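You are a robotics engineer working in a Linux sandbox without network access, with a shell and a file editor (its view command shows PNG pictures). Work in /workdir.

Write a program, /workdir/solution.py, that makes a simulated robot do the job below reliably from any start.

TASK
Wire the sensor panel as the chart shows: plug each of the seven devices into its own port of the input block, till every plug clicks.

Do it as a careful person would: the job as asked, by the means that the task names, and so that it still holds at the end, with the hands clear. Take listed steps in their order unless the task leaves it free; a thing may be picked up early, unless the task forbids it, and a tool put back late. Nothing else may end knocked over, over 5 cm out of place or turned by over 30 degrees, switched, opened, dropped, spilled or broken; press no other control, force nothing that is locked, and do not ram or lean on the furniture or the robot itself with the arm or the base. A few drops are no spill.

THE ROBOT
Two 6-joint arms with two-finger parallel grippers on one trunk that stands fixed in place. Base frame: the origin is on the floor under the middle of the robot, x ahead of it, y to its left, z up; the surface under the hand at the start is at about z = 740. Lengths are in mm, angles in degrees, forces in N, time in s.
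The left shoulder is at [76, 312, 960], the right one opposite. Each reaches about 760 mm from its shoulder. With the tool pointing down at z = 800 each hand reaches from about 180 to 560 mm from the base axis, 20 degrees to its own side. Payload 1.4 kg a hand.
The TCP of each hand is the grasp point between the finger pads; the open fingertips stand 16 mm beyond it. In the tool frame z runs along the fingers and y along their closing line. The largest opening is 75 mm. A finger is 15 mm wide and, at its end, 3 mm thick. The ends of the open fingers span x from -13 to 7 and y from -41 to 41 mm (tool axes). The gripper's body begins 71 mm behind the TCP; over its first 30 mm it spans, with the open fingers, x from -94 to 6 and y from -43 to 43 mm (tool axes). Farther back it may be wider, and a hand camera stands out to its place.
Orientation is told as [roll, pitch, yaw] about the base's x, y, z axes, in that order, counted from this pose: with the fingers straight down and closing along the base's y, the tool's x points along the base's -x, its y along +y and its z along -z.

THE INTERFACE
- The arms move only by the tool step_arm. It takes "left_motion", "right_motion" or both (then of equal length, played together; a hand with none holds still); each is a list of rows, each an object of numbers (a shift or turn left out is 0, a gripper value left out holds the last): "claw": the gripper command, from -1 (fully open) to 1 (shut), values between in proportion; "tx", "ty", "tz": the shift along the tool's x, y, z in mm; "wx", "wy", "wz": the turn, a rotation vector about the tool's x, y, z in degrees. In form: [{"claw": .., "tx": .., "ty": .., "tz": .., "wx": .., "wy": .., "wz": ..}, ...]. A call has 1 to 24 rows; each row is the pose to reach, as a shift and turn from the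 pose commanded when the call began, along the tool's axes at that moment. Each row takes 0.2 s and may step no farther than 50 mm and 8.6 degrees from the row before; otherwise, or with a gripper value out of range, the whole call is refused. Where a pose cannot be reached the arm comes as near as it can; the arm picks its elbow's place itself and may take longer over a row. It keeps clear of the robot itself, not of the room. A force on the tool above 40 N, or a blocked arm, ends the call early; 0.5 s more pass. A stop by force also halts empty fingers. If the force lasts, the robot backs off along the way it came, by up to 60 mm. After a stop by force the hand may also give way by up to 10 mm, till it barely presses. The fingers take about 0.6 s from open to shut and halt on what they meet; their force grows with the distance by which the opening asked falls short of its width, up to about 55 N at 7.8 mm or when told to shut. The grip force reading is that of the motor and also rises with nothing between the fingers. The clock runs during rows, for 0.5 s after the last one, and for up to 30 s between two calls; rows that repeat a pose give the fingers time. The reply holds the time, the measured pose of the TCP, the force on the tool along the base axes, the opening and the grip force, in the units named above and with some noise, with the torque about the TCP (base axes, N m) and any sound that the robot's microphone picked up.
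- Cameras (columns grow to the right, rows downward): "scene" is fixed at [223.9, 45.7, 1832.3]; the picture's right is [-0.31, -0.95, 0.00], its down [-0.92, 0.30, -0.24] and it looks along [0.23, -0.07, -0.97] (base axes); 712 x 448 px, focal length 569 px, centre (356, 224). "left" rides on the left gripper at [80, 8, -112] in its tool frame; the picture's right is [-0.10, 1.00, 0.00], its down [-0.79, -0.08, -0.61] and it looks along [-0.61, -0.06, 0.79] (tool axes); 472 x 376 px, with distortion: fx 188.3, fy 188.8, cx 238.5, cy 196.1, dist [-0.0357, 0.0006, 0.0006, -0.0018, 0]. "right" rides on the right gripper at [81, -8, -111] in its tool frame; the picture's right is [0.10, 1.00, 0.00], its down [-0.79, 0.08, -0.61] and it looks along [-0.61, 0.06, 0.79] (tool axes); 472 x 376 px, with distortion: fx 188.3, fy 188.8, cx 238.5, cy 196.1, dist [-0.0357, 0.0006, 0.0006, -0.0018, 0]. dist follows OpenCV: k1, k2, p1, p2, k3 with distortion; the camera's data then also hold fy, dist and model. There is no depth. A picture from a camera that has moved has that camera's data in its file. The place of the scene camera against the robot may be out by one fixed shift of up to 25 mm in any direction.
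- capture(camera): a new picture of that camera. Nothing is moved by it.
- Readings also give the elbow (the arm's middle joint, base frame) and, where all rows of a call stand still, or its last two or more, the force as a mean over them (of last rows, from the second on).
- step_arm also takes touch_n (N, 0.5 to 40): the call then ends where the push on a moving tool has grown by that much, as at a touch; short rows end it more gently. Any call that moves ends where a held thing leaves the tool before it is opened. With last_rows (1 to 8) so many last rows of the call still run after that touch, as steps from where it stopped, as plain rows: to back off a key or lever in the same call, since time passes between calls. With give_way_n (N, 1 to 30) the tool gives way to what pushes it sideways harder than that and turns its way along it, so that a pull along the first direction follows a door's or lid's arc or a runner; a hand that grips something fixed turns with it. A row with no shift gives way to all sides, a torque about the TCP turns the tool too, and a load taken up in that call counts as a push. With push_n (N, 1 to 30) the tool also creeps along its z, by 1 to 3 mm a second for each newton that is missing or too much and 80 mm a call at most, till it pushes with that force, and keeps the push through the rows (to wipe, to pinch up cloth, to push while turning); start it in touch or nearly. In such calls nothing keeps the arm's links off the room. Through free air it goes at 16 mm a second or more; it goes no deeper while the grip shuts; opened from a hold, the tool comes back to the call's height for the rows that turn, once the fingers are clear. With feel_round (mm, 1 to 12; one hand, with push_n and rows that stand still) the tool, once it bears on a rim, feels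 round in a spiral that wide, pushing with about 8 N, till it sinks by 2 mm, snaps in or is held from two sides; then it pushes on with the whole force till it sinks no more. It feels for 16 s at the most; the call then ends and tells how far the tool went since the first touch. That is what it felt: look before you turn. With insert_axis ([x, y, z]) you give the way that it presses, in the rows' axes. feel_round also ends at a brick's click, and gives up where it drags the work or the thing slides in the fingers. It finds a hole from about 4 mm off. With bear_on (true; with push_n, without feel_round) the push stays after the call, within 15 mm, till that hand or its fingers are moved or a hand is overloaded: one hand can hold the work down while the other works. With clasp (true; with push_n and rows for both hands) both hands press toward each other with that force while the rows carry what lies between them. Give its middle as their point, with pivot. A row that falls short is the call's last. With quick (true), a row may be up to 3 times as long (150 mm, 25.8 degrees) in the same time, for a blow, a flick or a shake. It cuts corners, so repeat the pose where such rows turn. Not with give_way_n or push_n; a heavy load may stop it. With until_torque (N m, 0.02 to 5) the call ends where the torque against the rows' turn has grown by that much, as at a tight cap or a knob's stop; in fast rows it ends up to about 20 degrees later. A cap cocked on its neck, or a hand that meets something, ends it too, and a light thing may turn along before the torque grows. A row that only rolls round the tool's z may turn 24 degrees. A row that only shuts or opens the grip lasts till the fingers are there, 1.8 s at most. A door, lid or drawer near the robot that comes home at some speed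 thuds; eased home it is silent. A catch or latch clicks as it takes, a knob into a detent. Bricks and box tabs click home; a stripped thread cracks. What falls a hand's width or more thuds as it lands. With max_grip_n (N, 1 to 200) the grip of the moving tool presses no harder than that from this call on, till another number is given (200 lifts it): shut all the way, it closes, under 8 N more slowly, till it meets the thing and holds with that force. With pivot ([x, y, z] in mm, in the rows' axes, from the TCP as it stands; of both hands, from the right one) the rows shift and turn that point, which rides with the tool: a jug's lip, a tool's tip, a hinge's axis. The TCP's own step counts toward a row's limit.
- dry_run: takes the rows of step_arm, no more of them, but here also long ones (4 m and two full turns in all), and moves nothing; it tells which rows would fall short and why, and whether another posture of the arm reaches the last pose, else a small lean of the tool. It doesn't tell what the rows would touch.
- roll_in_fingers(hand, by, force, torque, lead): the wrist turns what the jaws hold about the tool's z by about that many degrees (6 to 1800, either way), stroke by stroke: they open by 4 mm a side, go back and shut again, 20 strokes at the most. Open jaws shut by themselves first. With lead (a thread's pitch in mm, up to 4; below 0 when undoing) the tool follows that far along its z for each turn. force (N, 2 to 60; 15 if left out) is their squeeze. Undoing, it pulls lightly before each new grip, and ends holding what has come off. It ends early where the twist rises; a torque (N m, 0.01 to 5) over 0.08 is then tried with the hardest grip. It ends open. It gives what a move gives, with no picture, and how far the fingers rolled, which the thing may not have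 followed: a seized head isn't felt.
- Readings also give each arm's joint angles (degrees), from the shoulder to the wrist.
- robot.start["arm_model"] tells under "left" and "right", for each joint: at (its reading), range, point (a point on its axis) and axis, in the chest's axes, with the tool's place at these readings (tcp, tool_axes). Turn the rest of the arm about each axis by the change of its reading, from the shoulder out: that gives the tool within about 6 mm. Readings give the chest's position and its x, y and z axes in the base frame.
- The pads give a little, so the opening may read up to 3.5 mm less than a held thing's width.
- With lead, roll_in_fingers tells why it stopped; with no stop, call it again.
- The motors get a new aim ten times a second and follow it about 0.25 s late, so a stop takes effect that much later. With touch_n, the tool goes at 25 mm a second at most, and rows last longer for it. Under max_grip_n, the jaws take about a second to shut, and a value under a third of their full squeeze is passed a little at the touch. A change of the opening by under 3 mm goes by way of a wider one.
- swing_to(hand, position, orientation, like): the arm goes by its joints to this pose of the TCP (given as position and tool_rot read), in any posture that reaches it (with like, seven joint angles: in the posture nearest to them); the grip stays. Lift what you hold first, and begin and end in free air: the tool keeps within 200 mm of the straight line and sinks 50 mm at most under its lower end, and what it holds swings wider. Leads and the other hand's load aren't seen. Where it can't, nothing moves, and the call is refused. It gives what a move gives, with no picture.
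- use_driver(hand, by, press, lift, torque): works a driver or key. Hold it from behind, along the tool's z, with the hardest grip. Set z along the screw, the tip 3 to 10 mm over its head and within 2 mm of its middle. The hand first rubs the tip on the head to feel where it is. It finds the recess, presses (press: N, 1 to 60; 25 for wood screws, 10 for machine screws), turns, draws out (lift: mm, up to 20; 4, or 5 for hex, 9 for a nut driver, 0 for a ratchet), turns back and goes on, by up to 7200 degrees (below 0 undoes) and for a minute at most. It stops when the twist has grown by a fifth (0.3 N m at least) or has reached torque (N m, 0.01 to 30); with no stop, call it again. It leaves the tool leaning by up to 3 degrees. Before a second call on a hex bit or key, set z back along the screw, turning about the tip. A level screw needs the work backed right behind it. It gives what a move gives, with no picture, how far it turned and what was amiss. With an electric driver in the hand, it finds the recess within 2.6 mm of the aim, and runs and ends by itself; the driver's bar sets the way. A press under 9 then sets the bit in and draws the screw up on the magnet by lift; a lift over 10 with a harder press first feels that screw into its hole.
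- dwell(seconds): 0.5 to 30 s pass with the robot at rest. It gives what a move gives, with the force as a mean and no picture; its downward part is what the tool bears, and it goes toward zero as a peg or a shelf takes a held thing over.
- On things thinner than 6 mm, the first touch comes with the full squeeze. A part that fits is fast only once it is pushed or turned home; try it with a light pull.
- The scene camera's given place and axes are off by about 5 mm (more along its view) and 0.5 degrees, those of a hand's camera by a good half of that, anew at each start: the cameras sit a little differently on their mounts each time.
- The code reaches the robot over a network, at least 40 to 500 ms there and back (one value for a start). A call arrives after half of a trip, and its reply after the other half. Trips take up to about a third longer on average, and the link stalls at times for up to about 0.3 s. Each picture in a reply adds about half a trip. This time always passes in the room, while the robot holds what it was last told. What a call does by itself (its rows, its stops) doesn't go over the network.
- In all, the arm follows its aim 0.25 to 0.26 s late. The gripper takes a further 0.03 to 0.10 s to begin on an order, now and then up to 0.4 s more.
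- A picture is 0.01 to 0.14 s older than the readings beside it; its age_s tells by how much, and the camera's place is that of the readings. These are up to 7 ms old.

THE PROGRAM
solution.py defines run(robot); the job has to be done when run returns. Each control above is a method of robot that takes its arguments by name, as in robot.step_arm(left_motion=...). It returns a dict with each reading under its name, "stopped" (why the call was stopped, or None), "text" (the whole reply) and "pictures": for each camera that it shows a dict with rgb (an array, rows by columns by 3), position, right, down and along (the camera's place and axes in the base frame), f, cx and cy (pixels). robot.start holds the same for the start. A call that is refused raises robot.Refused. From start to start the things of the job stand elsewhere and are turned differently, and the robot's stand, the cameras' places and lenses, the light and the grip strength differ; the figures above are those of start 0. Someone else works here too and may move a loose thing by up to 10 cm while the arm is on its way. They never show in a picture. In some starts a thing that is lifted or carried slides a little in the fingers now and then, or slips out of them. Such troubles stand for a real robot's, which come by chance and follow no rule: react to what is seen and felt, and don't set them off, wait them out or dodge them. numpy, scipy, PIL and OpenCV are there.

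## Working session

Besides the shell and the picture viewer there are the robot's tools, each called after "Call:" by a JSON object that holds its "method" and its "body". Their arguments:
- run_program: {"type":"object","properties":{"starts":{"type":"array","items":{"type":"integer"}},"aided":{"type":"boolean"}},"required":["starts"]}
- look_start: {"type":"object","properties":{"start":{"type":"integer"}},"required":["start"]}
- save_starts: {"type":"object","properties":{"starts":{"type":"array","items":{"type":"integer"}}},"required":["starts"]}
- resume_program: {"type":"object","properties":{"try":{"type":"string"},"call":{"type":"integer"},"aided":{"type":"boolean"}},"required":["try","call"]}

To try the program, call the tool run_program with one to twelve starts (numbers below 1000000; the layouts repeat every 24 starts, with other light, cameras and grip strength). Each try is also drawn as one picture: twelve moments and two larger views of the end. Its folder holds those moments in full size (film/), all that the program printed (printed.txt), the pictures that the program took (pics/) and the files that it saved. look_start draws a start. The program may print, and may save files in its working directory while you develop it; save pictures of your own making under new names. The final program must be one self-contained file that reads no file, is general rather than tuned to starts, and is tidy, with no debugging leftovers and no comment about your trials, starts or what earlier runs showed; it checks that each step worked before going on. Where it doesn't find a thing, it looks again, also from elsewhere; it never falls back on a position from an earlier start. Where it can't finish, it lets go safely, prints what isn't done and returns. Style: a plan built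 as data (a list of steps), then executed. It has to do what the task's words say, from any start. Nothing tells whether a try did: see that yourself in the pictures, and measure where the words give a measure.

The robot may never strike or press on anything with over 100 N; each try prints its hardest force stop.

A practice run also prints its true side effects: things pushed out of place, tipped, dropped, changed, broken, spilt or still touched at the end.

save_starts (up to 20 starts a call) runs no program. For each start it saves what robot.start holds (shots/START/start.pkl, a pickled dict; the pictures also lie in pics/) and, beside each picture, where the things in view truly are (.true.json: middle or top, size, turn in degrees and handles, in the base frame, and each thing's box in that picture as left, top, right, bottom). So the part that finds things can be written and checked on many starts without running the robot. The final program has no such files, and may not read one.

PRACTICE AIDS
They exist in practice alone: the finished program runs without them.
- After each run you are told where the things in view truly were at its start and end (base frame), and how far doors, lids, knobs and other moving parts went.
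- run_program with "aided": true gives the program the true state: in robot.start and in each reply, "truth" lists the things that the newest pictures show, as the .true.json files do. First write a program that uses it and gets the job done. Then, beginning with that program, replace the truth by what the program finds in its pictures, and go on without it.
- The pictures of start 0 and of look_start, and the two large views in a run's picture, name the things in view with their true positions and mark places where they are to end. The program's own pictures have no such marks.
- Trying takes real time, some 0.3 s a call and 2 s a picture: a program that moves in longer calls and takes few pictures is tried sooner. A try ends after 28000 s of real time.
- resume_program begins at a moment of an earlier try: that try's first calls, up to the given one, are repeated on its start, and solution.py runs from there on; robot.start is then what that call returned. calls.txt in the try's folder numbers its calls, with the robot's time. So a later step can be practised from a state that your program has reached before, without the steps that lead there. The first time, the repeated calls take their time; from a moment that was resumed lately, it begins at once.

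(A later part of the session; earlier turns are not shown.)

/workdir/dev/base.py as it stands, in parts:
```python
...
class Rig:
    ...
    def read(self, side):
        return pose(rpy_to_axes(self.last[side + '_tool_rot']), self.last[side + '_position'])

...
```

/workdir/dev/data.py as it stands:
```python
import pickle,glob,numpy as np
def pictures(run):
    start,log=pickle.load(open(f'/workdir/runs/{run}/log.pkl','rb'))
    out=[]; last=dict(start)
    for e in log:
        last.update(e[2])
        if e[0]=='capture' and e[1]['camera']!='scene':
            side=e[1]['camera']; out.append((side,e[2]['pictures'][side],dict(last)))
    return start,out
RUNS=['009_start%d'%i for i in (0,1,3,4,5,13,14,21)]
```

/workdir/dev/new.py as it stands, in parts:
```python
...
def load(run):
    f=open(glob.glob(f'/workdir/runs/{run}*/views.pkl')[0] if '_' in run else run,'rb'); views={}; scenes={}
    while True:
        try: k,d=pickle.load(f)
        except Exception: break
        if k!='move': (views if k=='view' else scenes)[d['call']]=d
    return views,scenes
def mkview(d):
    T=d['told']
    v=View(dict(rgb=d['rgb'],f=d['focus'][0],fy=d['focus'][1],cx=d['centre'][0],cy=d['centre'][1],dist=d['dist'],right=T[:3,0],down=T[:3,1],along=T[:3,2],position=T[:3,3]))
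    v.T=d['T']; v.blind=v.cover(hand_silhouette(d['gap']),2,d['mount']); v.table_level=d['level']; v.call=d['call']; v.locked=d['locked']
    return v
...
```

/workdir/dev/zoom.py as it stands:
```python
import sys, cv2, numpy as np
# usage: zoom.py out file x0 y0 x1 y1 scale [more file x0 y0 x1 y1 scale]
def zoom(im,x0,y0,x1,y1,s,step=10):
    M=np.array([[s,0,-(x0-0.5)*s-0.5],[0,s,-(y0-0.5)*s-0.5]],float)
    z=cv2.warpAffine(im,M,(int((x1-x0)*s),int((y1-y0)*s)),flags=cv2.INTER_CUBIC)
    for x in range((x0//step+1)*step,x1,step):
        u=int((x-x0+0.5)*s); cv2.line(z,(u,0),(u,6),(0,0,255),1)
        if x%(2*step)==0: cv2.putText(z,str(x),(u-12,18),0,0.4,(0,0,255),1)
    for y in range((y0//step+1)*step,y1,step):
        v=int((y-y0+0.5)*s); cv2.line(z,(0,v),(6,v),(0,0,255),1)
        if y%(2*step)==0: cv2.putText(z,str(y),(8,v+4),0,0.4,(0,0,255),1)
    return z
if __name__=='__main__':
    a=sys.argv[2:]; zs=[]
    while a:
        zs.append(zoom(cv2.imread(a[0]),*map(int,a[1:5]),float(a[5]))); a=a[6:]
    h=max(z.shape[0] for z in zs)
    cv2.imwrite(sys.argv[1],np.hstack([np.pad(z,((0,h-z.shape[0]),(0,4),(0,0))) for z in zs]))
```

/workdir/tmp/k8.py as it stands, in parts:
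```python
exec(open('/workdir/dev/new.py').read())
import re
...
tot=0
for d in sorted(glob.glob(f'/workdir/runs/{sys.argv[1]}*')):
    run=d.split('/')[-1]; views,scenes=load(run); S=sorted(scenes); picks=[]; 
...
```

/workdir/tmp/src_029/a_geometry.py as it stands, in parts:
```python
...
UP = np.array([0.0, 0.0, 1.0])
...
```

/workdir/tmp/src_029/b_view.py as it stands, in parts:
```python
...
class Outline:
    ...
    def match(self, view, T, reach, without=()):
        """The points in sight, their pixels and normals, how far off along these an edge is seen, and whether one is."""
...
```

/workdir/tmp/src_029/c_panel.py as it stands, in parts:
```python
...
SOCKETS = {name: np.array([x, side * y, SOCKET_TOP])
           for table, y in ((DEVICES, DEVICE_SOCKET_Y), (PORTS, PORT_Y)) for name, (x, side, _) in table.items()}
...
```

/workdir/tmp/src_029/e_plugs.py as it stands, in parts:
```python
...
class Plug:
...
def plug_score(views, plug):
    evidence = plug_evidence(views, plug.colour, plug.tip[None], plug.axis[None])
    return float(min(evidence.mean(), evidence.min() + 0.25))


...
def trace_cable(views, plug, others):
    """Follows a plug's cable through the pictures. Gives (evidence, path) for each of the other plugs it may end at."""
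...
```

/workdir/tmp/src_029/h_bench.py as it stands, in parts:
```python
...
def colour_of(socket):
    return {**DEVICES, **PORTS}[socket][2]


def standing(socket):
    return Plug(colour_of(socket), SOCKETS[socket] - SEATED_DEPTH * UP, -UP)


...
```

```bash
cd /workdir; cat > tmp/m1.py <<'E'
exec(open('/workdir/dev/new.py').read())
cv2.setNumThreads(1)
out=[]
for d in sorted(glob.glob(f'/workdir/runs/{sys.argv[1]}*'))[int(sys.argv[2])::2]:
    run=d.split('/')[-1]; views,scenes=load(run)
    for k in sorted(scenes):
        sc=scenes[k]; sg=1 if sc['side']=='left' else -1
        V=[mkview(views[c]) for c in sc['views']]
        P=[Plug(*q) for q in sc['plugs']]
        for s in SOCKETS:
            if SOCKETS[s][1]*sg>0:
                st=standing(s)
                out.append(('seat',run,k,s,s in sc['plugged'],[plug_score(V,Plug(st.colour,st.tip+h*UP,st.axis)) for h in (-2,0,2,4,6,8)]))
        for a,b in sc['arches']:
            if SOCKETS[a][1]*sg>0 and colour_of(a)=='yellow':
                socks=[s for s in sc['plugged'] if colour_of(s)=='yellow' and SOCKETS[s][1]*sg>0]
                ends=[standing(s) for s in socks]+[p for p in P if p.colour=='yellow']; names=socks+list(range(len(ends)-len(socks)))
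                r=[]
                for s in (a,b):
                    e,l=trace_cable(V,ends[names.index(s)],ends)
                    r.append({names[n]:round(float(v[0]),2) for n,v in e.items()})
                out.append(('arch',run,k,a,b,r,len(V)))
pickle.dump(out,open(f'/workdir/tmp/m1_{sys.argv[2]}.pkl','wb'))
E
(time python3 tmp/m1.py 029 0) 2>&1 | grep real & python3 tmp/m1.py 029 1; wait
cat > tmp/m2.py <<'E'
import pickle,numpy as np
np.set_printoptions(precision=2,suppress=True,linewidth=200)
O=pickle.load(open('/workdir/tmp/m1_0.pkl','rb'))+pickle.load(open('/workdir/tmp/m1_1.pkl','rb'))
for s in ['NETWORK','NET','SUPPLY','24 V','BIN A','BIN B','BIN C','1','3','5','NEST','VACUUM','2','6']:
    a=np.array([o[5] for o in O if o[0]=='seat' and o[3]==s and o[4]]); b=np.array([o[5] for o in O if o[0]=='seat' and o[3]==s and not o[4]])
    if len(a): print(s,len(a),'present',np.percentile(a[:,1],[0,5,50]),'raised adv',np.percentile(a[:,3:].max(1)-a[:,:3].max(1),[50,90,100]),'absent',np.percentile(b.max(1),[50,95,100]))
for o in O:
    if o[0]=='seat' and o[4] and (max(o[5][3:])>max(o[5][:3])-0.03 or o[5][1]<0.1): print(o[1:4],np.array(o[5]))
A=[o for o in O if o[0]=='arch']
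own=np.array([max(o[5][0].get(o[4],0),o[5][1].get(o[3],0)) for o in A])
print(len(A),np.percentile(own,[0,5,10,25,50]))
for o,w in zip(A,own):
    oth=[max([0]+[v for n,v in r.items() if n not in o[3:5]]) for r in o[5]]
    if min(oth)>0.15 or w<0.15 and max(oth)>0.2: print(o[1:])
E
python3 tmp/m2.py
```

```text
real	1m59.501s
NETWORK 134 present [-0.11  0.17  0.53] raised adv [-0.03  0.    0.06] absent [-0.61 -0.56 -0.56]
NET 105 present [-0.38  0.13  0.42] raised adv [-0.04 -0.    0.01] absent [-0.6  -0.58 -0.54]
SUPPLY 84 present [0.16 0.21 0.58] raised adv [-0.1   0.02  0.17] absent [-0.61 -0.61 -0.61]
24 V 60 present [0.1  0.22 0.44] raised adv [-0.17 -0.04 -0.01] absent [-0.61 -0.55 -0.55]
BIN A 69 present [-0.51 -0.47  0.38] raised adv [-0.01  0.17  0.29] absent [-0.58 -0.31 -0.12]
BIN B 98 present [0.05 0.26 0.52] raised adv [-0.01  0.05  0.12] absent [-0.58 -0.46 -0.46]
BIN C 11 present [0.52 0.53 0.59] raised adv [-0.05 -0.02 -0.01] absent [-0.59 -0.49 -0.48]
1 86 present [0.3  0.34 0.49] raised adv [-0.08 -0.05 -0.03] absent [-0.61 -0.43 -0.43]
3 29 present [0.45 0.45 0.5 ] raised adv [-0.13 -0.07 -0.06] absent [-0.53  0.02  0.05]
NEST 14 present [0.18 0.18 0.31] raised adv [0.07 0.15 0.16] absent [-0.57 -0.23 -0.01]
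VACUUM 48 present [0.26 0.45 0.57] raised adv [-0.02  0.    0.11] absent [-0.58 -0.41 -0.38]
2 36 present [0.26 0.35 0.51] raised adv [-0.09 -0.05 -0.04] absent [-0.53 -0.3  -0.14]
('029_start1', 349, 'NETWORK') [0.44 0.49 0.49 0.47 0.47 0.43]
('029_start1', 349, 'BIN B') [0.46 0.54 0.56 0.55 0.52 0.48]
('029_start1', 433, 'VACUUM') [0.4  0.53 0.56 0.54 0.5  0.46]
('029_start1', 472, 'BIN B') [0.36 0.46 0.53 0.53 0.51 0.48]
('029_start1', 513, 'BIN A') [0.18 0.26 0.35 0.43 0.44 0.45]
('029_start1', 513, 'BIN B') [0.29 0.38 0.47 0.49 0.47 0.44]
('029_start1', 548, 'BIN A') [0.02 0.07 0.13 0.21 0.29 0.34]
('029_start1', 548, 'BIN B') [0.1  0.2  0.31 0.42 0.42 0.39]
('029_start1', 592, 'BIN A') [-0.11 -0.05  0.06  0.18  0.28  0.35]
('029_start1', 592, 'BIN B') [0.03 0.05 0.08 0.12 0.16 0.2 ]
('029_start1', 592, 'BIN C') [0.56 0.59 0.6  0.58 0.54 0.49]
('029_start1', 628, 'SUPPLY') [0.39 0.58 0.67 0.65 0.55 0.39]
('029_start1', 628, 'VACUUM') [0.33 0.46 0.52 0.52 0.48 0.45]
('029_start1', 687, 'NEST') [0.09 0.18 0.28 0.38 0.42 0.43]
('029_start1', 687, 'VACUUM') [0.34 0.46 0.54 0.54 0.5  0.46]
('029_start11', 77, 'NETWORK') [0.28 0.42 0.48 0.47 0.44 0.39]
('029_start11', 235, 'NETWORK') [0.29 0.36 0.4  0.41 0.4  0.38]
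('029_start11', 276, 'NETWORK') [-0.08 -0.01  0.05  0.09  0.11  0.09]
('029_start11', 276, 'BIN B') [0.5  0.53 0.53 0.51 0.48 0.46]
('029_start11', 358, 'VACUUM') [0.46 0.48 0.48 0.46 0.44 0.42]
('029_start11', 393, 'NETWORK') [0.29 0.36 0.38 0.38 0.39 0.38]
('029_start11', 393, 'BIN B') [0.3  0.35 0.41 0.4  0.38 0.37]
('029_start11', 393, 'NET') [0.38 0.45 0.51 0.48 0.38 0.29]
('029_start11', 454, 'NETWORK') [0.31 0.37 0.39 0.38 0.39 0.38]
('029_start11', 454, 'BIN B') [0.3  0.36 0.43 0.43 0.41 0.4 ]
('029_start11', 454, 'NET') [0.4  0.47 0.53 0.5  0.39 0.3 ]
('029_start11', 513, 'NETWORK') [0.33 0.4  0.42 0.41 0.41 0.39]
('029_start11', 513, 'BIN B') [0.33 0.42 0.44 0.43 0.41 0.4 ]
('029_start11', 573, 'NETWORK') [0.31 0.38 0.41 0.4  0.4  0.39]
('029_start11', 573, 'BIN B') [0.36 0.42 0.44 0.43 0.41 0.4 ]
('029_start11', 626, 'NETWORK') [0.18 0.26 0.3  0.3  0.29 0.24]
('029_start11', 626, 'BIN A') [0.2  0.28 0.3  0.28 0.28 0.28]
('029_start11', 626, 'BIN B') [0.26 0.29 0.33 0.37 0.39 0.39]
('029_start11', 643, 'NETWORK') [0.23 0.3  0.34 0.33 0.31 0.26]
('029_start11', 643, 'BIN A') [0.22 0.28 0.29 0.26 0.27 0.27]
('029_start11', 643, 'BIN B') [0.23 0.28 0.33 0.37 0.39 0.39]
('029_start11', 643, 'NET') [0.31 0.39 0.48 0.47 0.37 0.28]
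('029_start11', 664, 'NETWORK') [0.18 0.25 0.29 0.3  0.28 0.23]
('029_start11', 664, 'BIN A') [0.22 0.29 0.29 0.27 0.28 0.28]
('029_start11', 664, 'BIN B') [0.27 0.3  0.35 0.4  0.41 0.41]
('029_start11', 664, 'NET') [0.35 0.44 0.5  0.48 0.39 0.29]
('029_start11', 685, 'NETWORK') [0.18 0.24 0.28 0.3  0.28 0.22]
('029_start11', 685, 'BIN A') [0.26 0.31 0.3  0.29 0.28 0.28]
('029_start11', 685, 'BIN B') [0.23 0.28 0.33 0.38 0.39 0.39]
('029_start11', 707, 'NETWORK') [0.13 0.2  0.25 0.26 0.25 0.2 ]
('029_start11', 707, 'BIN A') [0.23 0.31 0.29 0.29 0.29 0.29]
('029_start11', 707, 'BIN B') [0.27 0.32 0.37 0.42 0.41 0.4 ]
('029_start11', 707, 'NET') [0.34 0.43 0.5  0.47 0.37 0.28]
('029_start11', 728, 'NETWORK') [0.19 0.26 0.31 0.31 0.3  0.25]
('029_start11', 728, 'BIN A') [0.21 0.27 0.3  0.28 0.29 0.29]
('029_start11', 728, 'BIN B') [0.25 0.29 0.34 0.39 0.4  0.4 ]
('029_start11', 728, 'NET') [0.34 0.42 0.49 0.48 0.38 0.28]
('029_start11', 749, 'NETWORK') [0.24 0.3  0.32 0.32 0.3  0.25]
('029_start11', 749, 'BIN A') [0.26 0.33 0.3  0.3  0.3  0.29]
('029_start11', 749, 'BIN B') [0.35 0.38 0.4  0.42 0.41 0.41]
('029_start11', 749, 'NET') [0.35 0.43 0.5  0.47 0.38 0.28]
('029_start11', 770, 'NETWORK') [0.21 0.28 0.29 0.31 0.29 0.26]
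('029_start11', 770, 'BIN A') [0.25 0.32 0.31 0.3  0.29 0.29]
('029_start11', 770, 'BIN B') [0.32 0.35 0.39 0.42 0.41 0.41]
('029_start11', 770, 'NET') [0.32 0.39 0.48 0.47 0.38 0.28]
('029_start11', 789, 'NETWORK') [0.3  0.37 0.42 0.42 0.42 0.39]
('029_start11', 789, 'BIN B') [0.25 0.31 0.37 0.41 0.41 0.4 ]
('029_start11', 789, 'NET') [0.38 0.45 0.52 0.51 0.41 0.31]
('029_start11', 812, 'NETWORK') [0.33 0.4  0.42 0.42 0.42 0.4 ]
('029_start11', 812, 'BIN A') [0.22 0.25 0.26 0.28 0.27 0.26]
('029_start11', 812, 'BIN B') [0.27 0.33 0.39 0.4  0.39 0.39]
('029_start11', 812, 'NET') [0.39 0.46 0.53 0.5  0.4  0.31]
('029_start11', 835, 'NETWORK') [0.32 0.38 0.41 0.4  0.4  0.38]
('029_start11', 835, 'BIN B') [0.1  0.16 0.23 0.27 0.31 0.31]
('029_start11', 835, 'NET') [0.39 0.47 0.52 0.5  0.4  0.3 ]
('029_start11', 889, 'NETWORK') [0.31 0.38 0.41 0.41 0.41 0.39]
('029_start11', 889, 'BIN A') [-0.48 -0.48 -0.47 -0.46 -0.45 -0.43]
('029_start11', 889, 'BIN B') [0.33 0.4  0.47 0.46 0.43 0.42]
('029_start11', 889, 'NET') [0.4  0.47 0.54 0.52 0.42 0.32]
('029_start11', 911, 'NETWORK') [0.32 0.38 0.41 0.39 0.4  0.39]
('029_start11', 911, 'BIN A') [-0.49 -0.47 -0.46 -0.45 -0.44 -0.43]
('029_start11', 911, 'BIN B') [0.32 0.41 0.47 0.47 0.44 0.42]
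('029_start11', 929, 'NETWORK') [0.33 0.41 0.43 0.42 0.42 0.39]
('029_start11', 929, 'BIN A') [-0.48 -0.47 -0.46 -0.46 -0.45 -0.43]
('029_start11', 929, 'BIN B') [0.36 0.45 0.48 0.46 0.43 0.41]
('029_start11', 948, 'NETWORK') [0.32 0.41 0.44 0.43 0.42 0.4 ]
('029_start11', 948, 'BIN A') [-0.45 -0.45 -0.44 -0.43 -0.43 -0.43]
('029_start11', 948, 'BIN B') [0.31 0.4  0.48 0.47 0.45 0.43]
('029_start11', 948, 'NET') [0.39 0.47 0.53 0.51 0.41 0.31]
('029_start11', 961, 'NETWORK') [0.3  0.37 0.42 0.41 0.41 0.37]
('029_start11', 961, 'BIN A') [-0.47 -0.46 -0.45 -0.45 -0.43 -0.43]
('029_start11', 961, 'BIN B') [0.22 0.27 0.32 0.34 0.36 0.36]
('029_start11', 1001, 'NETWORK') [0.37 0.43 0.45 0.44 0.44 0.41]
('029_start11', 1001, 'BIN A') [-0.5  -0.51 -0.5  -0.48 -0.48 -0.49]
('029_start11', 1001, 'BIN B') [0.29 0.3  0.27 0.28 0.32 0.33]
('029_start11', 1001, 'NET') [0.35 0.44 0.51 0.48 0.38 0.28]
('029_start11', 1053, 'VACUUM') [0.42 0.45 0.45 0.44 0.42 0.41]
('029_start11', 1111, 'NEST') [0.29 0.33 0.37 0.38 0.4  0.39]
('029_start11', 1111, 'VACUUM') [0.44 0.47 0.46 0.45 0.43 0.4 ]
('029_start18', 73, 'NETWORK') [0.33 0.48 0.55 0.55 0.52 0.46]
('029_start18', 196, 'NETWORK') [0.33 0.48 0.53 0.51 0.49 0.47]
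('029_start18', 236, 'NETWORK') [0.26 0.43 0.5  0.49 0.47 0.42]
('029_start18', 236, 'BIN B') [0.54 0.59 0.6  0.59 0.54 0.48]
('029_start18', 344, 'NETWORK') [0.26 0.45 0.52 0.51 0.49 0.46]
('029_start18', 385, 'NETWORK') [0.26 0.44 0.51 0.5  0.47 0.44]
('029_start18', 434, 'NETWORK') [0.31 0.47 0.52 0.5  0.48 0.45]
('029_start18', 434, 'BIN A') [0.14 0.17 0.23 0.32 0.4  0.41]
('029_start18', 434, 'BIN B') [0.35 0.33 0.32 0.34 0.33 0.34]
('029_start18', 462, 'NETWORK') [0.26 0.44 0.5  0.48 0.46 0.43]
('029_start18', 462, 'BIN A') [0.1  0.16 0.23 0.31 0.39 0.4 ]
('029_start18', 462, 'BIN B') [0.35 0.35 0.34 0.34 0.33 0.33]
('029_start18', 500, 'NETWORK') [0.24 0.36 0.45 0.46 0.45 0.42]
('029_start18', 500, 'BIN A') [-0.02  0.03  0.11  0.2   0.3   0.36]
('029_start18', 535, 'VACUUM') [0.54 0.58 0.59 0.56 0.52 0.48]
('029_start18', 605, 'VACUUM') [0.54 0.57 0.58 0.56 0.52 0.48]
('029_start18', 673, 'VACUUM') [0.53 0.58 0.59 0.56 0.52 0.48]
('029_start18', 729, 'NEST') [0.28 0.33 0.4  0.43 0.45 0.45]
('029_start18', 729, 'VACUUM') [0.54 0.57 0.58 0.56 0.53 0.49]
('029_start22', 385, 'BIN B') [0.54 0.57 0.58 0.57 0.51 0.46]
('029_start22', 440, 'BIN A') [0.43 0.48 0.47 0.47 0.47 0.46]
('029_start22', 440, 'BIN B') [0.52 0.6  0.6  0.58 0.54 0.49]
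('029_start22', 465, 'BIN A') [0.4  0.47 0.46 0.46 0.46 0.46]
('029_start22', 465, 'BIN B') [0.59 0.61 0.61 0.59 0.55 0.51]
('029_start22', 497, 'BIN A') [0.37 0.39 0.41 0.4  0.38 0.36]
('029_start22', 497, 'BIN B') [0.51 0.56 0.57 0.56 0.56 0.52]
('029_start22', 520, 'BIN A') [0.35 0.39 0.41 0.39 0.37 0.36]
('029_start22', 520, 'BIN B') [0.5  0.56 0.57 0.56 0.55 0.53]
('029_start22', 560, 'BIN A') [0.1  0.16 0.24 0.33 0.34 0.33]
('029_start22', 560, 'BIN B') [0.48 0.5  0.53 0.54 0.53 0.51]
('029_start22', 660, 'NEST') [0.22 0.28 0.36 0.46 0.47 0.47]
('029_start5', 457, 'VACUUM') [0.55 0.6  0.62 0.6  0.54 0.5 ]
('029_start5', 491, 'BIN B') [0.54 0.59 0.59 0.57 0.52 0.48]
('029_start5', 552, 'BIN B') [0.56 0.59 0.6  0.57 0.53 0.49]
('029_start5', 618, 'BIN A') [0.48 0.49 0.49 0.48 0.48 0.48]
('029_start5', 618, 'BIN B') [0.57 0.61 0.61 0.58 0.54 0.5 ]
('029_start5', 651, 'BIN A') [0.52 0.53 0.54 0.53 0.51 0.5 ]
('029_start5', 651, 'BIN B') [0.54 0.57 0.58 0.56 0.52 0.48]
('029_start5', 651, 'NET') [0.16 0.31 0.37 0.35 0.24 0.17]
('029_start5', 662, 'BIN A') [0.52 0.54 0.54 0.52 0.5  0.49]
('029_start5', 662, 'BIN B') [0.55 0.58 0.59 0.56 0.52 0.49]
('029_start5', 662, 'NET') [0.12 0.25 0.34 0.34 0.25 0.18]
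('029_start5', 673, 'BIN A') [0.52 0.54 0.54 0.54 0.52 0.5 ]
('029_start5', 673, 'BIN B') [0.55 0.58 0.59 0.57 0.53 0.49]
('029_start5', 684, 'BIN A') [0.51 0.53 0.54 0.52 0.5  0.48]
('029_start5', 684, 'NET') [0.13 0.28 0.37 0.36 0.25 0.18]
('029_start5', 695, 'BIN A') [0.51 0.53 0.53 0.51 0.5  0.48]
('029_start5', 695, 'BIN B') [0.57 0.59 0.59 0.56 0.52 0.48]
('029_start5', 706, 'BIN A') [0.52 0.54 0.54 0.52 0.51 0.49]
('029_start5', 706, 'BIN B') [0.54 0.59 0.59 0.56 0.52 0.49]
('029_start5', 706, 'NET') [0.14 0.26 0.36 0.35 0.25 0.18]
('029_start5', 717, 'BIN A') [0.52 0.53 0.53 0.52 0.51 0.49]
('029_start5', 717, 'BIN B') [0.54 0.57 0.58 0.56 0.52 0.49]
('029_start5', 728, 'BIN A') [0.5  0.53 0.53 0.52 0.5  0.48]
('029_start5', 728, 'BIN B') [0.54 0.58 0.58 0.56 0.52 0.49]
('029_start5', 728, 'NET') [0.12 0.28 0.37 0.36 0.25 0.18]
('029_start5', 740, 'VACUUM') [0.53 0.58 0.61 0.59 0.53 0.48]
('029_start5', 760, 'VACUUM') [0.53 0.59 0.61 0.58 0.53 0.47]
('029_start5', 819, 'NEST') [0.27 0.36 0.46 0.49 0.49 0.47]
('029_start5', 819, 'VACUUM') [0.52 0.59 0.61 0.59 0.55 0.49]
('029_start5', 845, 'SUPPLY') [0.54 0.6  0.64 0.67 0.64 0.51]
('029_start5', 845, 'NEST') [0.15 0.2  0.28 0.36 0.44 0.44]
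('029_start5', 845, 'VACUUM') [0.52 0.58 0.61 0.61 0.56 0.52]
('029_start8', 214, 'NETWORK') [0.52 0.52 0.5  0.5  0.48 0.43]
('029_start8', 568, 'NETWORK') [0.32 0.3  0.27 0.29 0.31 0.27]
('029_start8', 626, 'BIN A') [0.38 0.43 0.42 0.41 0.39 0.38]
('029_start8', 682, 'NETWORK') [0.39 0.42 0.41 0.4  0.4  0.35]
('029_start8', 682, 'BIN A') [0.3  0.36 0.39 0.36 0.35 0.33]
('029_start8', 724, 'VACUUM') [0.49 0.54 0.53 0.53 0.52 0.49]
('029_start8', 784, 'NEST') [0.53 0.55 0.54 0.53 0.53 0.51]
('029_start8', 784, 'VACUUM') [0.43 0.54 0.54 0.53 0.51 0.48]
('029_start10', 247, 'NET') [0.38 0.46 0.53 0.51 0.41 0.32]
('029_start10', 285, 'NETWORK') [0.28 0.38 0.38 0.36 0.29 0.17]
('029_start10', 285, 'NET') [0.4  0.49 0.56 0.53 0.42 0.32]
('029_start10', 436, 'BIN B') [0.51 0.55 0.56 0.54 0.5  0.47]
('029_start10', 436, 'NET') [0.16 0.26 0.44 0.45 0.33 0.23]
('029_start10', 508, 'BIN B') [0.47 0.53 0.54 0.53 0.51 0.49]
('029_start10', 508, 'NET') [0.16 0.31 0.46 0.45 0.33 0.24]
('029_start10', 587, 'BIN B') [0.51 0.53 0.52 0.51 0.5  0.48]
('029_start10', 587, 'NET') [0.24 0.33 0.47 0.48 0.36 0.25]
('029_start10', 597, 'BIN B') [0.5  0.53 0.53 0.51 0.49 0.47]
('029_start10', 597, 'NET') [0.25 0.35 0.48 0.49 0.37 0.25]
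('029_start10', 607, 'BIN B') [0.51 0.53 0.53 0.52 0.5  0.49]
('029_start10', 607, 'NET') [0.25 0.34 0.47 0.47 0.36 0.25]
('029_start10', 617, 'BIN B') [0.49 0.51 0.53 0.51 0.49 0.48]
('029_start10', 617, 'NET') [0.26 0.35 0.49 0.48 0.36 0.25]
('029_start10', 627, 'BIN B') [0.52 0.54 0.54 0.53 0.5  0.48]
('029_start10', 627, 'NET') [0.25 0.34 0.48 0.48 0.37 0.25]
('029_start10', 637, 'BIN B') [0.51 0.52 0.52 0.51 0.5  0.47]
('029_start10', 637, 'NET') [0.26 0.35 0.49 0.48 0.36 0.25]
('029_start10', 647, 'BIN B') [0.5  0.53 0.53 0.52 0.5  0.47]
('029_start10', 647, 'NET') [0.26 0.36 0.51 0.49 0.37 0.25]
('029_start10', 657, 'BIN B') [0.48 0.52 0.52 0.51 0.5  0.47]
('029_start10', 657, 'NET') [0.25 0.34 0.48 0.48 0.36 0.25]
('029_start10', 665, 'BIN B') [0.47 0.51 0.51 0.5  0.48 0.47]
('029_start10', 665, 'NET') [0.18 0.28 0.45 0.46 0.35 0.24]
('029_start10', 726, 'BIN B') [0.45 0.54 0.56 0.55 0.52 0.49]
('029_start10', 726, 'NET') [0.2  0.31 0.47 0.47 0.35 0.24]
('029_start10', 763, 'BIN B') [0.53 0.56 0.56 0.55 0.52 0.49]
('029_start10', 763, 'BIN C') [0.5  0.55 0.54 0.54 0.54 0.54]
('029_start10', 763, 'NET') [0.26 0.35 0.49 0.49 0.37 0.25]
('029_start10', 824, '24 V') [0.06 0.15 0.17 0.16 0.06 0.02]
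('029_start12', 349, 'NETWORK') [0.44 0.49 0.49 0.47 0.47 0.43]
('029_start12', 349, 'BIN B') [0.46 0.54 0.56 0.55 0.52 0.48]
('029_start12', 433, 'VACUUM') [0.4  0.53 0.56 0.54 0.5  0.46]
('029_start12', 472, 'BIN B') [0.36 0.46 0.53 0.53 0.51 0.48]
('029_start12', 513, 'BIN A') [0.18 0.26 0.35 0.43 0.44 0.45]
('029_start12', 513, 'BIN B') [0.29 0.38 0.47 0.49 0.47 0.44]
('029_start12', 548, 'BIN A') [0.02 0.07 0.13 0.21 0.29 0.34]
('029_start12', 548, 'BIN B') [0.1  0.2  0.31 0.42 0.42 0.39]
('029_start12', 592, 'BIN A') [-0.11 -0.05  0.06  0.18  0.28  0.35]
('029_start12', 592, 'BIN B') [0.03 0.05 0.08 0.12 0.16 0.2 ]
('029_start12', 592, 'BIN C') [0.56 0.59 0.6  0.58 0.54 0.49]
('029_start12', 628, 'SUPPLY') [0.39 0.58 0.67 0.65 0.55 0.39]
('029_start12', 628, 'VACUUM') [0.33 0.46 0.52 0.52 0.48 0.45]
('029_start12', 687, 'NEST') [0.09 0.18 0.28 0.38 0.42 0.43]
('029_start12', 687, 'VACUUM') [0.34 0.46 0.54 0.54 0.5  0.46]
('029_start20', 112, 'NETWORK') [0.4  0.54 0.62 0.6  0.54 0.45]
('029_start20', 137, 'NETWORK') [0.41 0.56 0.65 0.63 0.59 0.52]
('029_start20', 365, 'SUPPLY') [0.3  0.33 0.35 0.36 0.34 0.3 ]
('029_start20', 380, 'SUPPLY') [0.28 0.31 0.32 0.34 0.34 0.31]
('029_start20', 404, 'SUPPLY') [0.37 0.42 0.48 0.49 0.46 0.38]
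('029_start20', 462, 'SUPPLY') [0.29 0.32 0.4  0.45 0.44 0.37]
('029_start20', 487, 'SUPPLY') [0.34 0.35 0.38 0.43 0.43 0.38]
('029_start20', 528, 'NETWORK') [0.42 0.57 0.62 0.6  0.54 0.47]
('029_start20', 572, 'NETWORK') [0.4  0.55 0.62 0.59 0.55 0.49]
('029_start20', 572, 'BIN B') [0.52 0.57 0.59 0.59 0.56 0.51]
('029_start20', 607, 'SUPPLY') [0.14 0.16 0.16 0.17 0.24 0.32]
('029_start20', 649, 'SUPPLY') [0.22 0.19 0.18 0.23 0.3  0.35]
('029_start20', 684, 'BIN B') [0.47 0.56 0.59 0.58 0.55 0.51]
('029_start20', 749, 'NETWORK') [0.4  0.48 0.55 0.57 0.54 0.47]
('029_start20', 749, 'BIN A') [0.19 0.26 0.36 0.42 0.42 0.41]
('029_start20', 749, 'BIN B') [0.48 0.56 0.59 0.58 0.55 0.51]
('029_start20', 785, 'NETWORK') [0.25 0.42 0.53 0.53 0.48 0.38]
('029_start20', 785, 'BIN A') [0.34 0.43 0.46 0.46 0.45 0.44]
('029_start20', 785, 'BIN B') [0.46 0.54 0.56 0.56 0.52 0.48]
('029_start20', 826, 'NETWORK') [0.14 0.3  0.41 0.43 0.4  0.32]
('029_start20', 826, 'BIN A') [0.29 0.34 0.4  0.4  0.41 0.4 ]
('029_start20', 826, 'BIN B') [0.36 0.37 0.37 0.35 0.33 0.33]
('029_start20', 826, 'BIN C') [0.59 0.62 0.63 0.61 0.56 0.52]
('029_start20', 826, 'NET') [ 0.01  0.09  0.15  0.11  0.04 -0.03]
('029_start20', 861, 'SUPPLY') [0.14 0.16 0.15 0.18 0.25 0.31]
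('029_start20', 861, 'VACUUM') [0.54 0.57 0.58 0.55 0.5  0.46]
('029_start20', 938, 'SUPPLY') [0.15 0.2  0.23 0.28 0.35 0.41]
('029_start20', 938, 'VACUUM') [0.52 0.58 0.59 0.57 0.52 0.48]
('029_start20', 977, 'SUPPLY') [0.2  0.21 0.22 0.28 0.35 0.39]
('029_start20', 977, 'NEST') [0.3  0.35 0.41 0.42 0.43 0.43]
('029_start20', 977, 'VACUUM') [0.52 0.56 0.57 0.56 0.51 0.47]
('029_start4', 72, 'NETWORK') [0.18 0.27 0.32 0.31 0.28 0.23]
('029_start4', 193, 'NETWORK') [0.23 0.36 0.4  0.39 0.35 0.28]
('029_start4', 193, 'NET') [0.25 0.34 0.38 0.36 0.29 0.22]
('029_start4', 233, 'NETWORK') [0.09 0.1  0.13 0.16 0.18 0.17]
('029_start4', 233, 'BIN B') [0.4  0.45 0.47 0.46 0.45 0.44]
('029_start4', 233, 'NET') [0.14 0.23 0.28 0.27 0.23 0.17]
('029_start4', 313, 'VACUUM') [0.55 0.61 0.62 0.62 0.59 0.55]
('029_start4', 358, 'NETWORK') [0.28 0.41 0.42 0.4  0.36 0.29]
('029_start4', 358, 'BIN B') [0.33 0.42 0.45 0.45 0.44 0.43]
('029_start4', 358, 'NET') [-0.16 -0.04  0.03  0.02 -0.   -0.06]
('029_start4', 398, 'NETWORK') [0.05 0.1  0.17 0.2  0.18 0.16]
('029_start4', 398, 'BIN A') [0.17 0.25 0.33 0.39 0.39 0.39]
('029_start4', 398, 'BIN B') [0.39 0.44 0.46 0.46 0.44 0.42]
('029_start4', 398, 'NET') [-0.19 -0.11 -0.05 -0.04 -0.06 -0.1 ]
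('029_start4', 432, 'NETWORK') [0.04 0.11 0.14 0.16 0.15 0.12]
('029_start4', 432, 'BIN A') [0.35 0.4  0.41 0.41 0.41 0.4 ]
('029_start4', 432, 'BIN B') [0.31 0.39 0.44 0.44 0.43 0.43]
('029_start4', 432, 'NET') [-0.32 -0.27 -0.24 -0.25 -0.26 -0.29]
('029_start4', 473, 'NETWORK') [-0.16 -0.11 -0.08 -0.04 -0.03 -0.05]
('029_start4', 473, 'BIN A') [0.12 0.18 0.25 0.32 0.35 0.34]
('029_start4', 473, 'BIN B') [0.28 0.33 0.38 0.38 0.36 0.35]
('029_start4', 473, 'BIN C') [0.5  0.52 0.52 0.5  0.46 0.44]
('029_start4', 473, 'NET') [-0.43 -0.38 -0.33 -0.33 -0.37 -0.43]
('029_start4', 514, 'VACUUM') [0.47 0.56 0.59 0.6  0.59 0.55]
('029_start4', 583, 'VACUUM') [0.42 0.52 0.56 0.58 0.57 0.55]
('029_start4', 604, 'VACUUM') [0.44 0.53 0.56 0.58 0.57 0.55]
('029_start4', 643, 'NEST') [0.16 0.22 0.29 0.36 0.39 0.39]
('029_start4', 643, 'VACUUM') [0.46 0.55 0.57 0.57 0.56 0.53]
('029_start7', 258, 'NETWORK') [0.37 0.49 0.5  0.48 0.43 0.32]
('029_start7', 298, 'NETWORK') [ 0.05  0.07  0.06  0.04  0.01 -0.03]
('029_start7', 298, 'BIN B') [0.52 0.56 0.58 0.56 0.52 0.47]
('029_start7', 337, 'SUPPLY') [0.37 0.47 0.48 0.46 0.41 0.38]
('029_start7', 337, '24 V') [0.41 0.5  0.49 0.47 0.46 0.43]
('029_start7', 379, 'SUPPLY') [0.39 0.46 0.46 0.44 0.38 0.36]
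('029_start7', 379, 'VACUUM') [0.43 0.55 0.55 0.53 0.48 0.43]
('029_start7', 414, 'NETWORK') [0.34 0.45 0.48 0.47 0.41 0.32]
('029_start7', 414, 'BIN B') [0.49 0.52 0.54 0.53 0.5  0.47]
('029_start7', 454, 'NETWORK') [0.06 0.07 0.07 0.08 0.09 0.09]
('029_start7', 454, 'BIN A') [0.35 0.38 0.4  0.4  0.4  0.4 ]
('029_start7', 454, 'BIN B') [0.5  0.53 0.54 0.53 0.49 0.46]
('029_start7', 490, 'NETWORK') [0.32 0.46 0.48 0.45 0.39 0.31]
('029_start7', 490, 'BIN A') [0.05 0.1  0.19 0.26 0.26 0.26]
('029_start7', 490, 'BIN B') [0.31 0.37 0.44 0.48 0.46 0.45]
('029_start7', 529, 'BIN A') [-0.11 -0.03  0.05  0.14  0.24  0.32]
('029_start7', 586, 'VACUUM') [0.41 0.5  0.53 0.51 0.47 0.43]
('029_start7', 609, 'VACUUM') [0.5  0.57 0.58 0.56 0.51 0.47]
('029_start7', 679, 'SUPPLY') [0.42 0.5  0.51 0.49 0.44 0.4 ]
('029_start7', 679, 'VACUUM') [0.37 0.5  0.56 0.56 0.54 0.51]
('029_start7', 732, 'NEST') [0.21 0.3  0.38 0.37 0.37 0.37]
('029_start7', 732, 'VACUUM') [0.16 0.26 0.38 0.49 0.5  0.46]
('029_start7', 791, 'SUPPLY') [0.42 0.53 0.55 0.53 0.48 0.41]
('029_start7', 791, 'NEST') [0.2  0.27 0.36 0.43 0.44 0.44]
('029_start7', 791, 'VACUUM') [0.24 0.35 0.46 0.51 0.48 0.46]
('029_start9', 74, 'NETWORK') [0.43 0.54 0.59 0.57 0.53 0.46]
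('029_start9', 262, 'NETWORK') [0.46 0.57 0.58 0.56 0.53 0.45]
('029_start9', 302, 'NETWORK') [0.43 0.54 0.56 0.55 0.53 0.47]
('029_start9', 381, '24 V') [0.24 0.35 0.38 0.37 0.36 0.34]
('029_start9', 414, 'NETWORK') [0.38 0.49 0.56 0.56 0.54 0.48]
('029_start9', 414, 'BIN B') [0.53 0.56 0.56 0.54 0.51 0.49]
('029_start9', 454, 'NETWORK') [0.4  0.5  0.53 0.52 0.51 0.47]
('029_start9', 454, 'BIN A') [0.44 0.49 0.48 0.49 0.49 0.49]
('029_start9', 454, 'BIN B') [0.4  0.47 0.53 0.53 0.5  0.5 ]
('029_start9', 480, 'NETWORK') [0.39 0.5  0.53 0.52 0.5  0.47]
('029_start9', 480, 'BIN A') [0.48 0.49 0.49 0.5  0.5  0.48]
('029_start9', 514, 'NETWORK') [0.39 0.51 0.57 0.56 0.53 0.47]
('029_start9', 514, 'BIN A') [0.47 0.48 0.46 0.46 0.46 0.45]
('029_start9', 514, 'NET') [0.24 0.35 0.48 0.46 0.34 0.24]
('029_start9', 554, 'NETWORK') [0.38 0.49 0.53 0.52 0.51 0.46]
('029_start9', 554, 'BIN A') [0.44 0.46 0.46 0.45 0.44 0.44]
('029_start9', 554, 'NET') [0.27 0.39 0.5  0.47 0.35 0.25]
('029_start9', 593, 'VACUUM') [0.54 0.59 0.61 0.59 0.54 0.49]
('029_start9', 616, 'VACUUM') [0.56 0.6  0.61 0.59 0.54 0.48]
('029_start9', 616, '24 V') [0.11 0.22 0.24 0.23 0.24 0.2 ]
('029_start9', 655, 'NEST') [0.31 0.34 0.41 0.45 0.48 0.49]
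('029_start9', 655, 'VACUUM') [0.56 0.6  0.6  0.58 0.55 0.5 ]
151 [0. 0. 0. 0. 0.]
('029_start22', 497, 'BIN B', '1', [{}, {'BIN A': 0.61}], 4)
('029_start22', 660, 'VACUUM', '2', [{0: 0.89}, {}], 5)
('029_start5', 662, 'BIN B', '1', [{}, {'3': 0.59}], 4)
('029_start5', 695, 'BIN B', '1', [{}, {'3': 0.6}], 4)
('029_start5', 819, 'VACUUM', '2', [{}, {0: 0.87}], 5)
('029_start8', 603, 'BIN A', '3', [{2: 0.54}, {}], 4)
('029_start20', 749, 'BIN B', '1', [{}, {0: 0.89}], 5)
('029_start4', 432, 'BIN B', '1', [{}, {2: 0.76}], 4)
('029_start9', 655, 'VACUUM', '2', [{}, {0: 0.68}], 5)
```

```bash
cd /workdir; sed -i "s#/workdir/runs/{run}\*/views.pkl#/workdir/runs/{run}/views.pkl#" dev/new.py; grep -h -o "heard[^']*" runs/02[5-9]*/trace.txt | sort | uniq -c | sort -rn | head; grep "pop" runs/0*/trace.txt | cut -c1-220 | head -20; python3 dev/sum.py 029_start20 | cut -c1-170 | sed -n 1,22p
```

```text
    185 heard: snap
      2 heard: pop
      1 heard: thud, thud
      1 heard: thud
runs/018_start0/trace.txt:#749 t1673 c499   call step_arm left F [-3.6, 2.3, 1.7] gap 14.2  ['heard: pop']
runs/019_start5/trace.txt:#827 t1561 c374   call step_arm left F [6.8, 0.3, -0.3] gap 2.6  ['heard: pop']
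runs/028_start7/trace.txt:#259 t483 c58   call step_arm left F [-1.9, -0.6, -4.3] gap 14.1  ['heard: pop']
runs/029_start11/trace.txt:#846 t1750 c416   call step_arm left F [2.4, -2.9, -3.0] gap 14.3  ['heard: pop']
== 029_start20 
NETWORK #33 g[59 8 0 32] z-0b34d-0s1 h14/0 y-30#54(-2,-1,-6)COK
NET #74 g[61 8 10 24] z11!!#80 a finger stands on something
NET #93 g[61 8 10 24] z10!!#99 a finger stands on something
NET #112 g[100 15 0 32 34] z-1b33d2s-1 h14/-2 !!#122 unfit
NET #137 g[72 0 0 32] z-0b29d2s0 h14/1 y-25#153(0,1,-5)u66u58COK
SUPPLY #178 g[59 0 0 32] z0b35d2s4 h14/1 y20#202(-2,0,-5)COK
24 V #222 g[67 8 0 24] z5b28d2s1 h17/0 h15/10 y25#240(-11,-1,-19)ppu48pppp^^!!#266 the plug does not go in
24 V #281 g[100 0 0 20 34] z-0b33d3s-1 h14/11 !!#290 unfit
24 V #305 g[72 8 -10 32] z1b34d-0s2 h14/-2 y25#321(2,0,-4)u45ppu45pppp^^!!#350 the plug does not go in
24 V #365 g[100 -15 180 32 34] !!#367 the plug is out of reach
24 V #380 g[100 0 0 24 110] z87b109d5s2 !!#388 unfit
24 V <STOP#390>#404 g[65 -8 0 32] z1b30d5s1 h14/10 y25#421(-2,-1,-8)ppu34pppp^^!!#447 the plug does not go in
24 V #462 g[72 8 0 32] z2b26d-1s-1 h17/0 !!#472 unfit
24 V #487 g[72 0 0 32] z3b38d2s4 h14/1 y25#503(0,0,-5)u60u52COK
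BIN B #528 g[59 0 0 32] z1b36d2s1 h14/1 y-20#552(0,0,-6)COK
1 #572 g[63 0 0 32] z1b34d2s0 h14/0 y-20#588(-1,0,-6)COK
VACUUM #607 g[59 0 0 32] z2b34d2s0 h14/1 y20#629(-1,0,-5)COK
2 #649 g[63 0 -10 32] z2b40d2s1 h14/2 y20#665(0,1,-5)COK
BIN A #684 g[59 0 0 32] z1b35d2s1 h14/1 y-75#704(0,6,-2)^(-1,3,0)^(4,7,-1)^(-1,0,-5)COK
3 #749 g[64 0 0 32] z0b28d4s3 h14/2 y-20#767(0,0,-6)COK
BIN C #785 g[59 0 0 32] z1b34d2s0 h14/1 y-20#806(-1,0,-6)COK
```

```bash
cd /workdir/runs/029_start20; ls; ls pics | head -5; ls pics | wc -l; grep -n "STOP\|stopped\|leant" trace.txt | cut -c1-260 | head; grep -c . calls.txt; sed -n 388,391p calls.txt | cut -c1-250; grep -i -c "heard" calls.txt; cd ..; for r in 018_start0:749 019_start5:827 028_start7:259; do d=${r%:*}; c=${r#*:}; grep -B6 "^#$c .*pop" $d/trace.txt | grep -v "look \|follow" | cut -c1-170; echo; done
```

```text
calls.txt
film
film.png
pics
printed.txt
solution.py
trace.txt
views.pkl
000_left.json
000_left.png
000_right.json
000_right.png
000_scene.json
726
576:#390 t911 c263   call step_arm right F [1.2, 1.2, 2.4] gap 2.4  ['stopped in row 14 (right hand): the arm was blocked; the commanded pose is now the measured one']
1008
388 902.8 s step_arm
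389 906.9 s step_arm
390 910.9 s step_arm
391 912.4 s step_arm
0
#746 t1658 c497 hold gap 14.7 slide 1.8 score 0.31 tip [29.9  0.  30.2]
#746 t1658 c497 hang for [-56. 309.   8.] 4.4 give 0 [-31. -14. 112.  33.  56. -23.]
#748 t1668 c499 yaws [(-20, 0.0), (-25, 0.0), (-15, 0.0), (-30, 0.0), (-10, 0.0), (-35, 0.1)]
#749 t1673 c499   call step_arm left F [-3.6, 2.3, 1.7] gap 14.2  ['heard: pop']

#822 t1549 c373 at grip, tool off [ 3.7 -0.4  7.8]
#822 t1549 c373 SETBACK 5 a finger stands on something
#825 t1557 c374   call step_arm left F [-3.2, -1.9, -5.8] gap 2.1  ['stopped in row 18 (left hand): the force on the tool passed its limit at 42 N (the readings are from 
#826 t1558 c374   call swing_to left F [-0.5, -1.1, -2.4] gap 2.1 {'hand': 'left'} []
#827 t1561 c374   call step_arm left F [6.8, 0.3, -0.3] gap 2.6  ['heard: pop']

#252 t474 c58 pressed 24.0 0 F [-7.4, 2.1, 19.0] tip [ -3.   -1.6 -11.3] False
#253 t474 c58 TRUTH ('pressed', 'left', [68.3, 127.0, 46.3], [0.026, -0.024, -0.999], [0.496, 0.868, -0.008], [549.0, 162.0, 793.0], 6, 120.0, [765.0, 821.0])
#254 t477 c58 pressed 24.0 5 F [-0.2, 0.3, 15.4] tip [ -1.8  -0.6 -11.8] False
#255 t477 c58 TRUTH ('pressed', 'left', [67.2, 128.4, 45.6], [0.111, -0.04, -0.993], [0.494, 0.869, 0.02], [547.0, 162.0, 792.0], 2, 120.0, [765.0, 819.0])
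#256 t480 c58 pressed 24.0 -5 F [-12.0, 6.1, 21.8] tip [ -3.7  -0.6 -12.5] False
#257 t480 c58 TRUTH ('pressed', 'left', [69.4, 127.6, 45.1], [-0.044, -0.011, -0.999], [0.492, 0.87, -0.032], [550.0, 162.0, 792.0], 9, 119.0, [764.0, 821.0])
#259 t483 c58   call step_arm left F [-1.9, -0.6, -4.3] gap 14.1  ['heard: pop']
```

```bash
cd /workdir; cat > tmp/m3.py <<'E'
import re,glob,numpy as np,ast
def nums(s): return [float(x) for x in re.findall(r'-?\d+\.?\d*(?:e-?\d+)?',s)]
R=[]
for d in sorted(glob.glob('/workdir/runs/02[89]*')):
    L=[re.match(r'#(\d+) t\d+ c\d+ +(.*)',l) for l in open(d+'/trace.txt')]; L=[(int(m.group(1)),m.group(2)) for m in L if m]
    n=0
    for i,(c,t) in enumerate(L):
        if t.startswith('=== STEP'): step=(re.findall(r"'([^']*)'",t)+[''])[0]
        if t.startswith('chosen'): n=0
        if t.startswith('hold gap'):
            n+=1; v=nums(t)
            if n==1: first=v
            if n==2:
                tr=L[i+1][1]; tilt=ast.literal_eval(tr[6:])[6] if tr.startswith('TRUTH') else -1
                R.append((d[-11:],c,step,'k' if step in('SUPPLY','24 V') else 'c',v[0]-first[0],v[1],v[2],first[2],tilt))
for col in 'ck':
    a=np.array([r[4:] for r in R if r[3]==col]); print(col,len(a),'slide pct',np.percentile(a[:,1],[0,2,5,25,50,75,95,98,100]).round(1),'dgap',np.percentile(a[:,0],[0,5,50,95,100]).round(1))
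for r in R:
    if r[5]<-1.5 or r[5]>2 or r[8]>16 or r[6]<0.3: print(*[round(x,2) if isinstance(x,float) else x for x in r])
E
python3 tmp/m3.py
```

```text
c 172 slide pct [-4.6 -2.3 -1.9 -1.2 -0.7 -0.4 -0.1  0.   9. ] dgap [-0.7 -0.1  0.   0.1  0.4]
k 29 slide pct [-1.9 -1.8 -1.6 -0.3  0.1  0.4  2.1  5.7 10.3] dgap [-2.1 -0.3  0.   0.   0. ]
028_start11 54 NETWORK c 0.0 -1.4 0.25 0.32 0
028_start11 243 NET c 0.0 -1.2 0.28 0.4 5
028_start12 53 NETWORK c 0.0 -1.0 0.29 0.48 2
028_start12 157 NET c 0.0 -0.7 0.27 0.41 1
028_start18 50 NETWORK c -0.1 -1.6 0.26 0.37 2
028_start18 148 NET c 0.0 -0.4 0.27 0.35 4
028_start20 51 NETWORK c 0.0 -1.8 0.26 0.45 2
028_start20 207 NET c -0.5 -0.1 0.27 0.43 13
028_start22 163 NET c 0.0 -1.6 0.24 0.33 3
/028_start5 53 NETWORK c 0.0 -1.7 0.33 0.4 4
/028_start5 194 NETWORK c -0.1 -1.2 0.23 0.55 1
/028_start7 53 NETWORK c 0.0 -1.2 0.23 0.38 2
/028_start7 160 NETWORK c 0.0 -0.7 0.29 0.46 4
/029_start1 73 NETWORK c 0.1 -0.6 0.19 0.26 3
/029_start1 107 NET c 0.0 -0.8 0.19 0.22 8
/029_start1 580 5 c 0.0 -0.4 0.28 0.38 6
029_start10 70 NETWORK c 0.0 -0.5 0.29 0.32 2
029_start10 113 NET c 0.0 -0.2 0.22 0.36 12
029_start10 298 1 c 0.0 -1.9 0.4 0.4 2
029_start10 383 2 c 0.0 -0.7 0.27 0.36 3
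029_start10 775 5 c 0.0 -1.6 0.41 0.47 3
029_start10 841 NEST c 0.0 -1.8 0.29 0.47 0
029_start10 877 6 c 0.0 -1.5 0.27 0.39 3
029_start11 51 NETWORK c 0.0 -0.9 0.26 0.35 0
029_start11 89 NET c 0.0 -0.3 0.23 0.35 9
029_start11 254 BIN B c -0.1 -1.9 0.34 0.33 2
029_start11 334 VACUUM c -0.1 -1.9 0.41 0.45 0
029_start11 849 BIN C c -0.3 9.0 0.03 0.4 93
029_start11 1125 6 c 0.0 -2.1 0.27 0.35 3
029_start12 53 NETWORK c 0.0 -1.9 0.3 0.5 1
029_start12 87 NET c 0.0 -1.4 0.28 0.4 8
029_start12 260 BIN B c -0.4 -2.4 0.38 0.45 26
029_start12 489 BIN A c 0.0 -1.6 0.4 0.49 1
029_start18 51 NETWORK c 0.0 -1.0 0.28 0.43 2
029_start18 85 NET c 0.0 -2.4 0.27 0.35 14
029_start18 552 NEST c 0.0 -0.7 0.29 0.4 1
029_start18 622 NEST c 0.0 -0.4 0.28 0.41 0
029_start18 690 NEST c -0.1 -0.6 0.24 0.29 0
029_start18 741 6 c 0.0 -0.8 0.28 0.46 1
029_start20 51 NETWORK c -0.1 -1.2 0.28 0.43 2
029_start20 149 NET c 0.0 -0.6 0.21 0.41 9
029_start20 236 24 V k -2.1 10.3 0.34 0.61 41
029_start20 317 24 V k 0.0 2.0 0.41 0.39 20
029_start20 417 24 V k 0.0 -1.9 0.36 0.3 24
029_start20 955 NEST c 0.0 -0.6 0.29 0.38 5
029_start22 51 NETWORK c 0.0 -0.8 0.29 0.45 1
029_start22 90 NET c 0.1 -0.5 0.25 0.32 0
029_start22 229 BIN B c 0.0 -2.0 0.34 0.5 2
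/029_start4 48 NETWORK c -0.3 -1.4 0.24 0.38 1
/029_start4 85 NET c 0.1 -1.6 0.26 0.46 6
/029_start4 245 1 c -0.1 -1.8 0.35 0.39 1
/029_start4 375 BIN A c 0.0 -2.2 0.31 0.48 2
/029_start4 485 5 c 0.0 -1.9 0.29 0.47 2
/029_start5 65 NETWORK c 0.0 -0.6 0.28 0.45 4
/029_start5 133 NETWORK c -0.1 -1.4 0.24 0.48 1
/029_start5 169 NET c 0.0 -0.3 0.25 0.37 1
/029_start5 355 BIN B c 0.1 -1.8 0.37 0.44 2
/029_start5 777 NEST c -0.1 -4.6 0.35 0.41 0
/029_start7 97 NET c 0.0 -0.2 0.24 0.26 6
/029_start8 85 NET c -0.7 -3.0 0.17 0.43 27
/029_start8 302 24 V k -0.1 -1.7 0.49 0.6 1
/029_start9 52 NETWORK c 0.0 -0.7 0.24 0.36 1
/029_start9 86 NET c 0.0 0.0 0.25 0.35 5
/029_start9 174 24 V k -0.3 2.1 0.37 0.59 33
```

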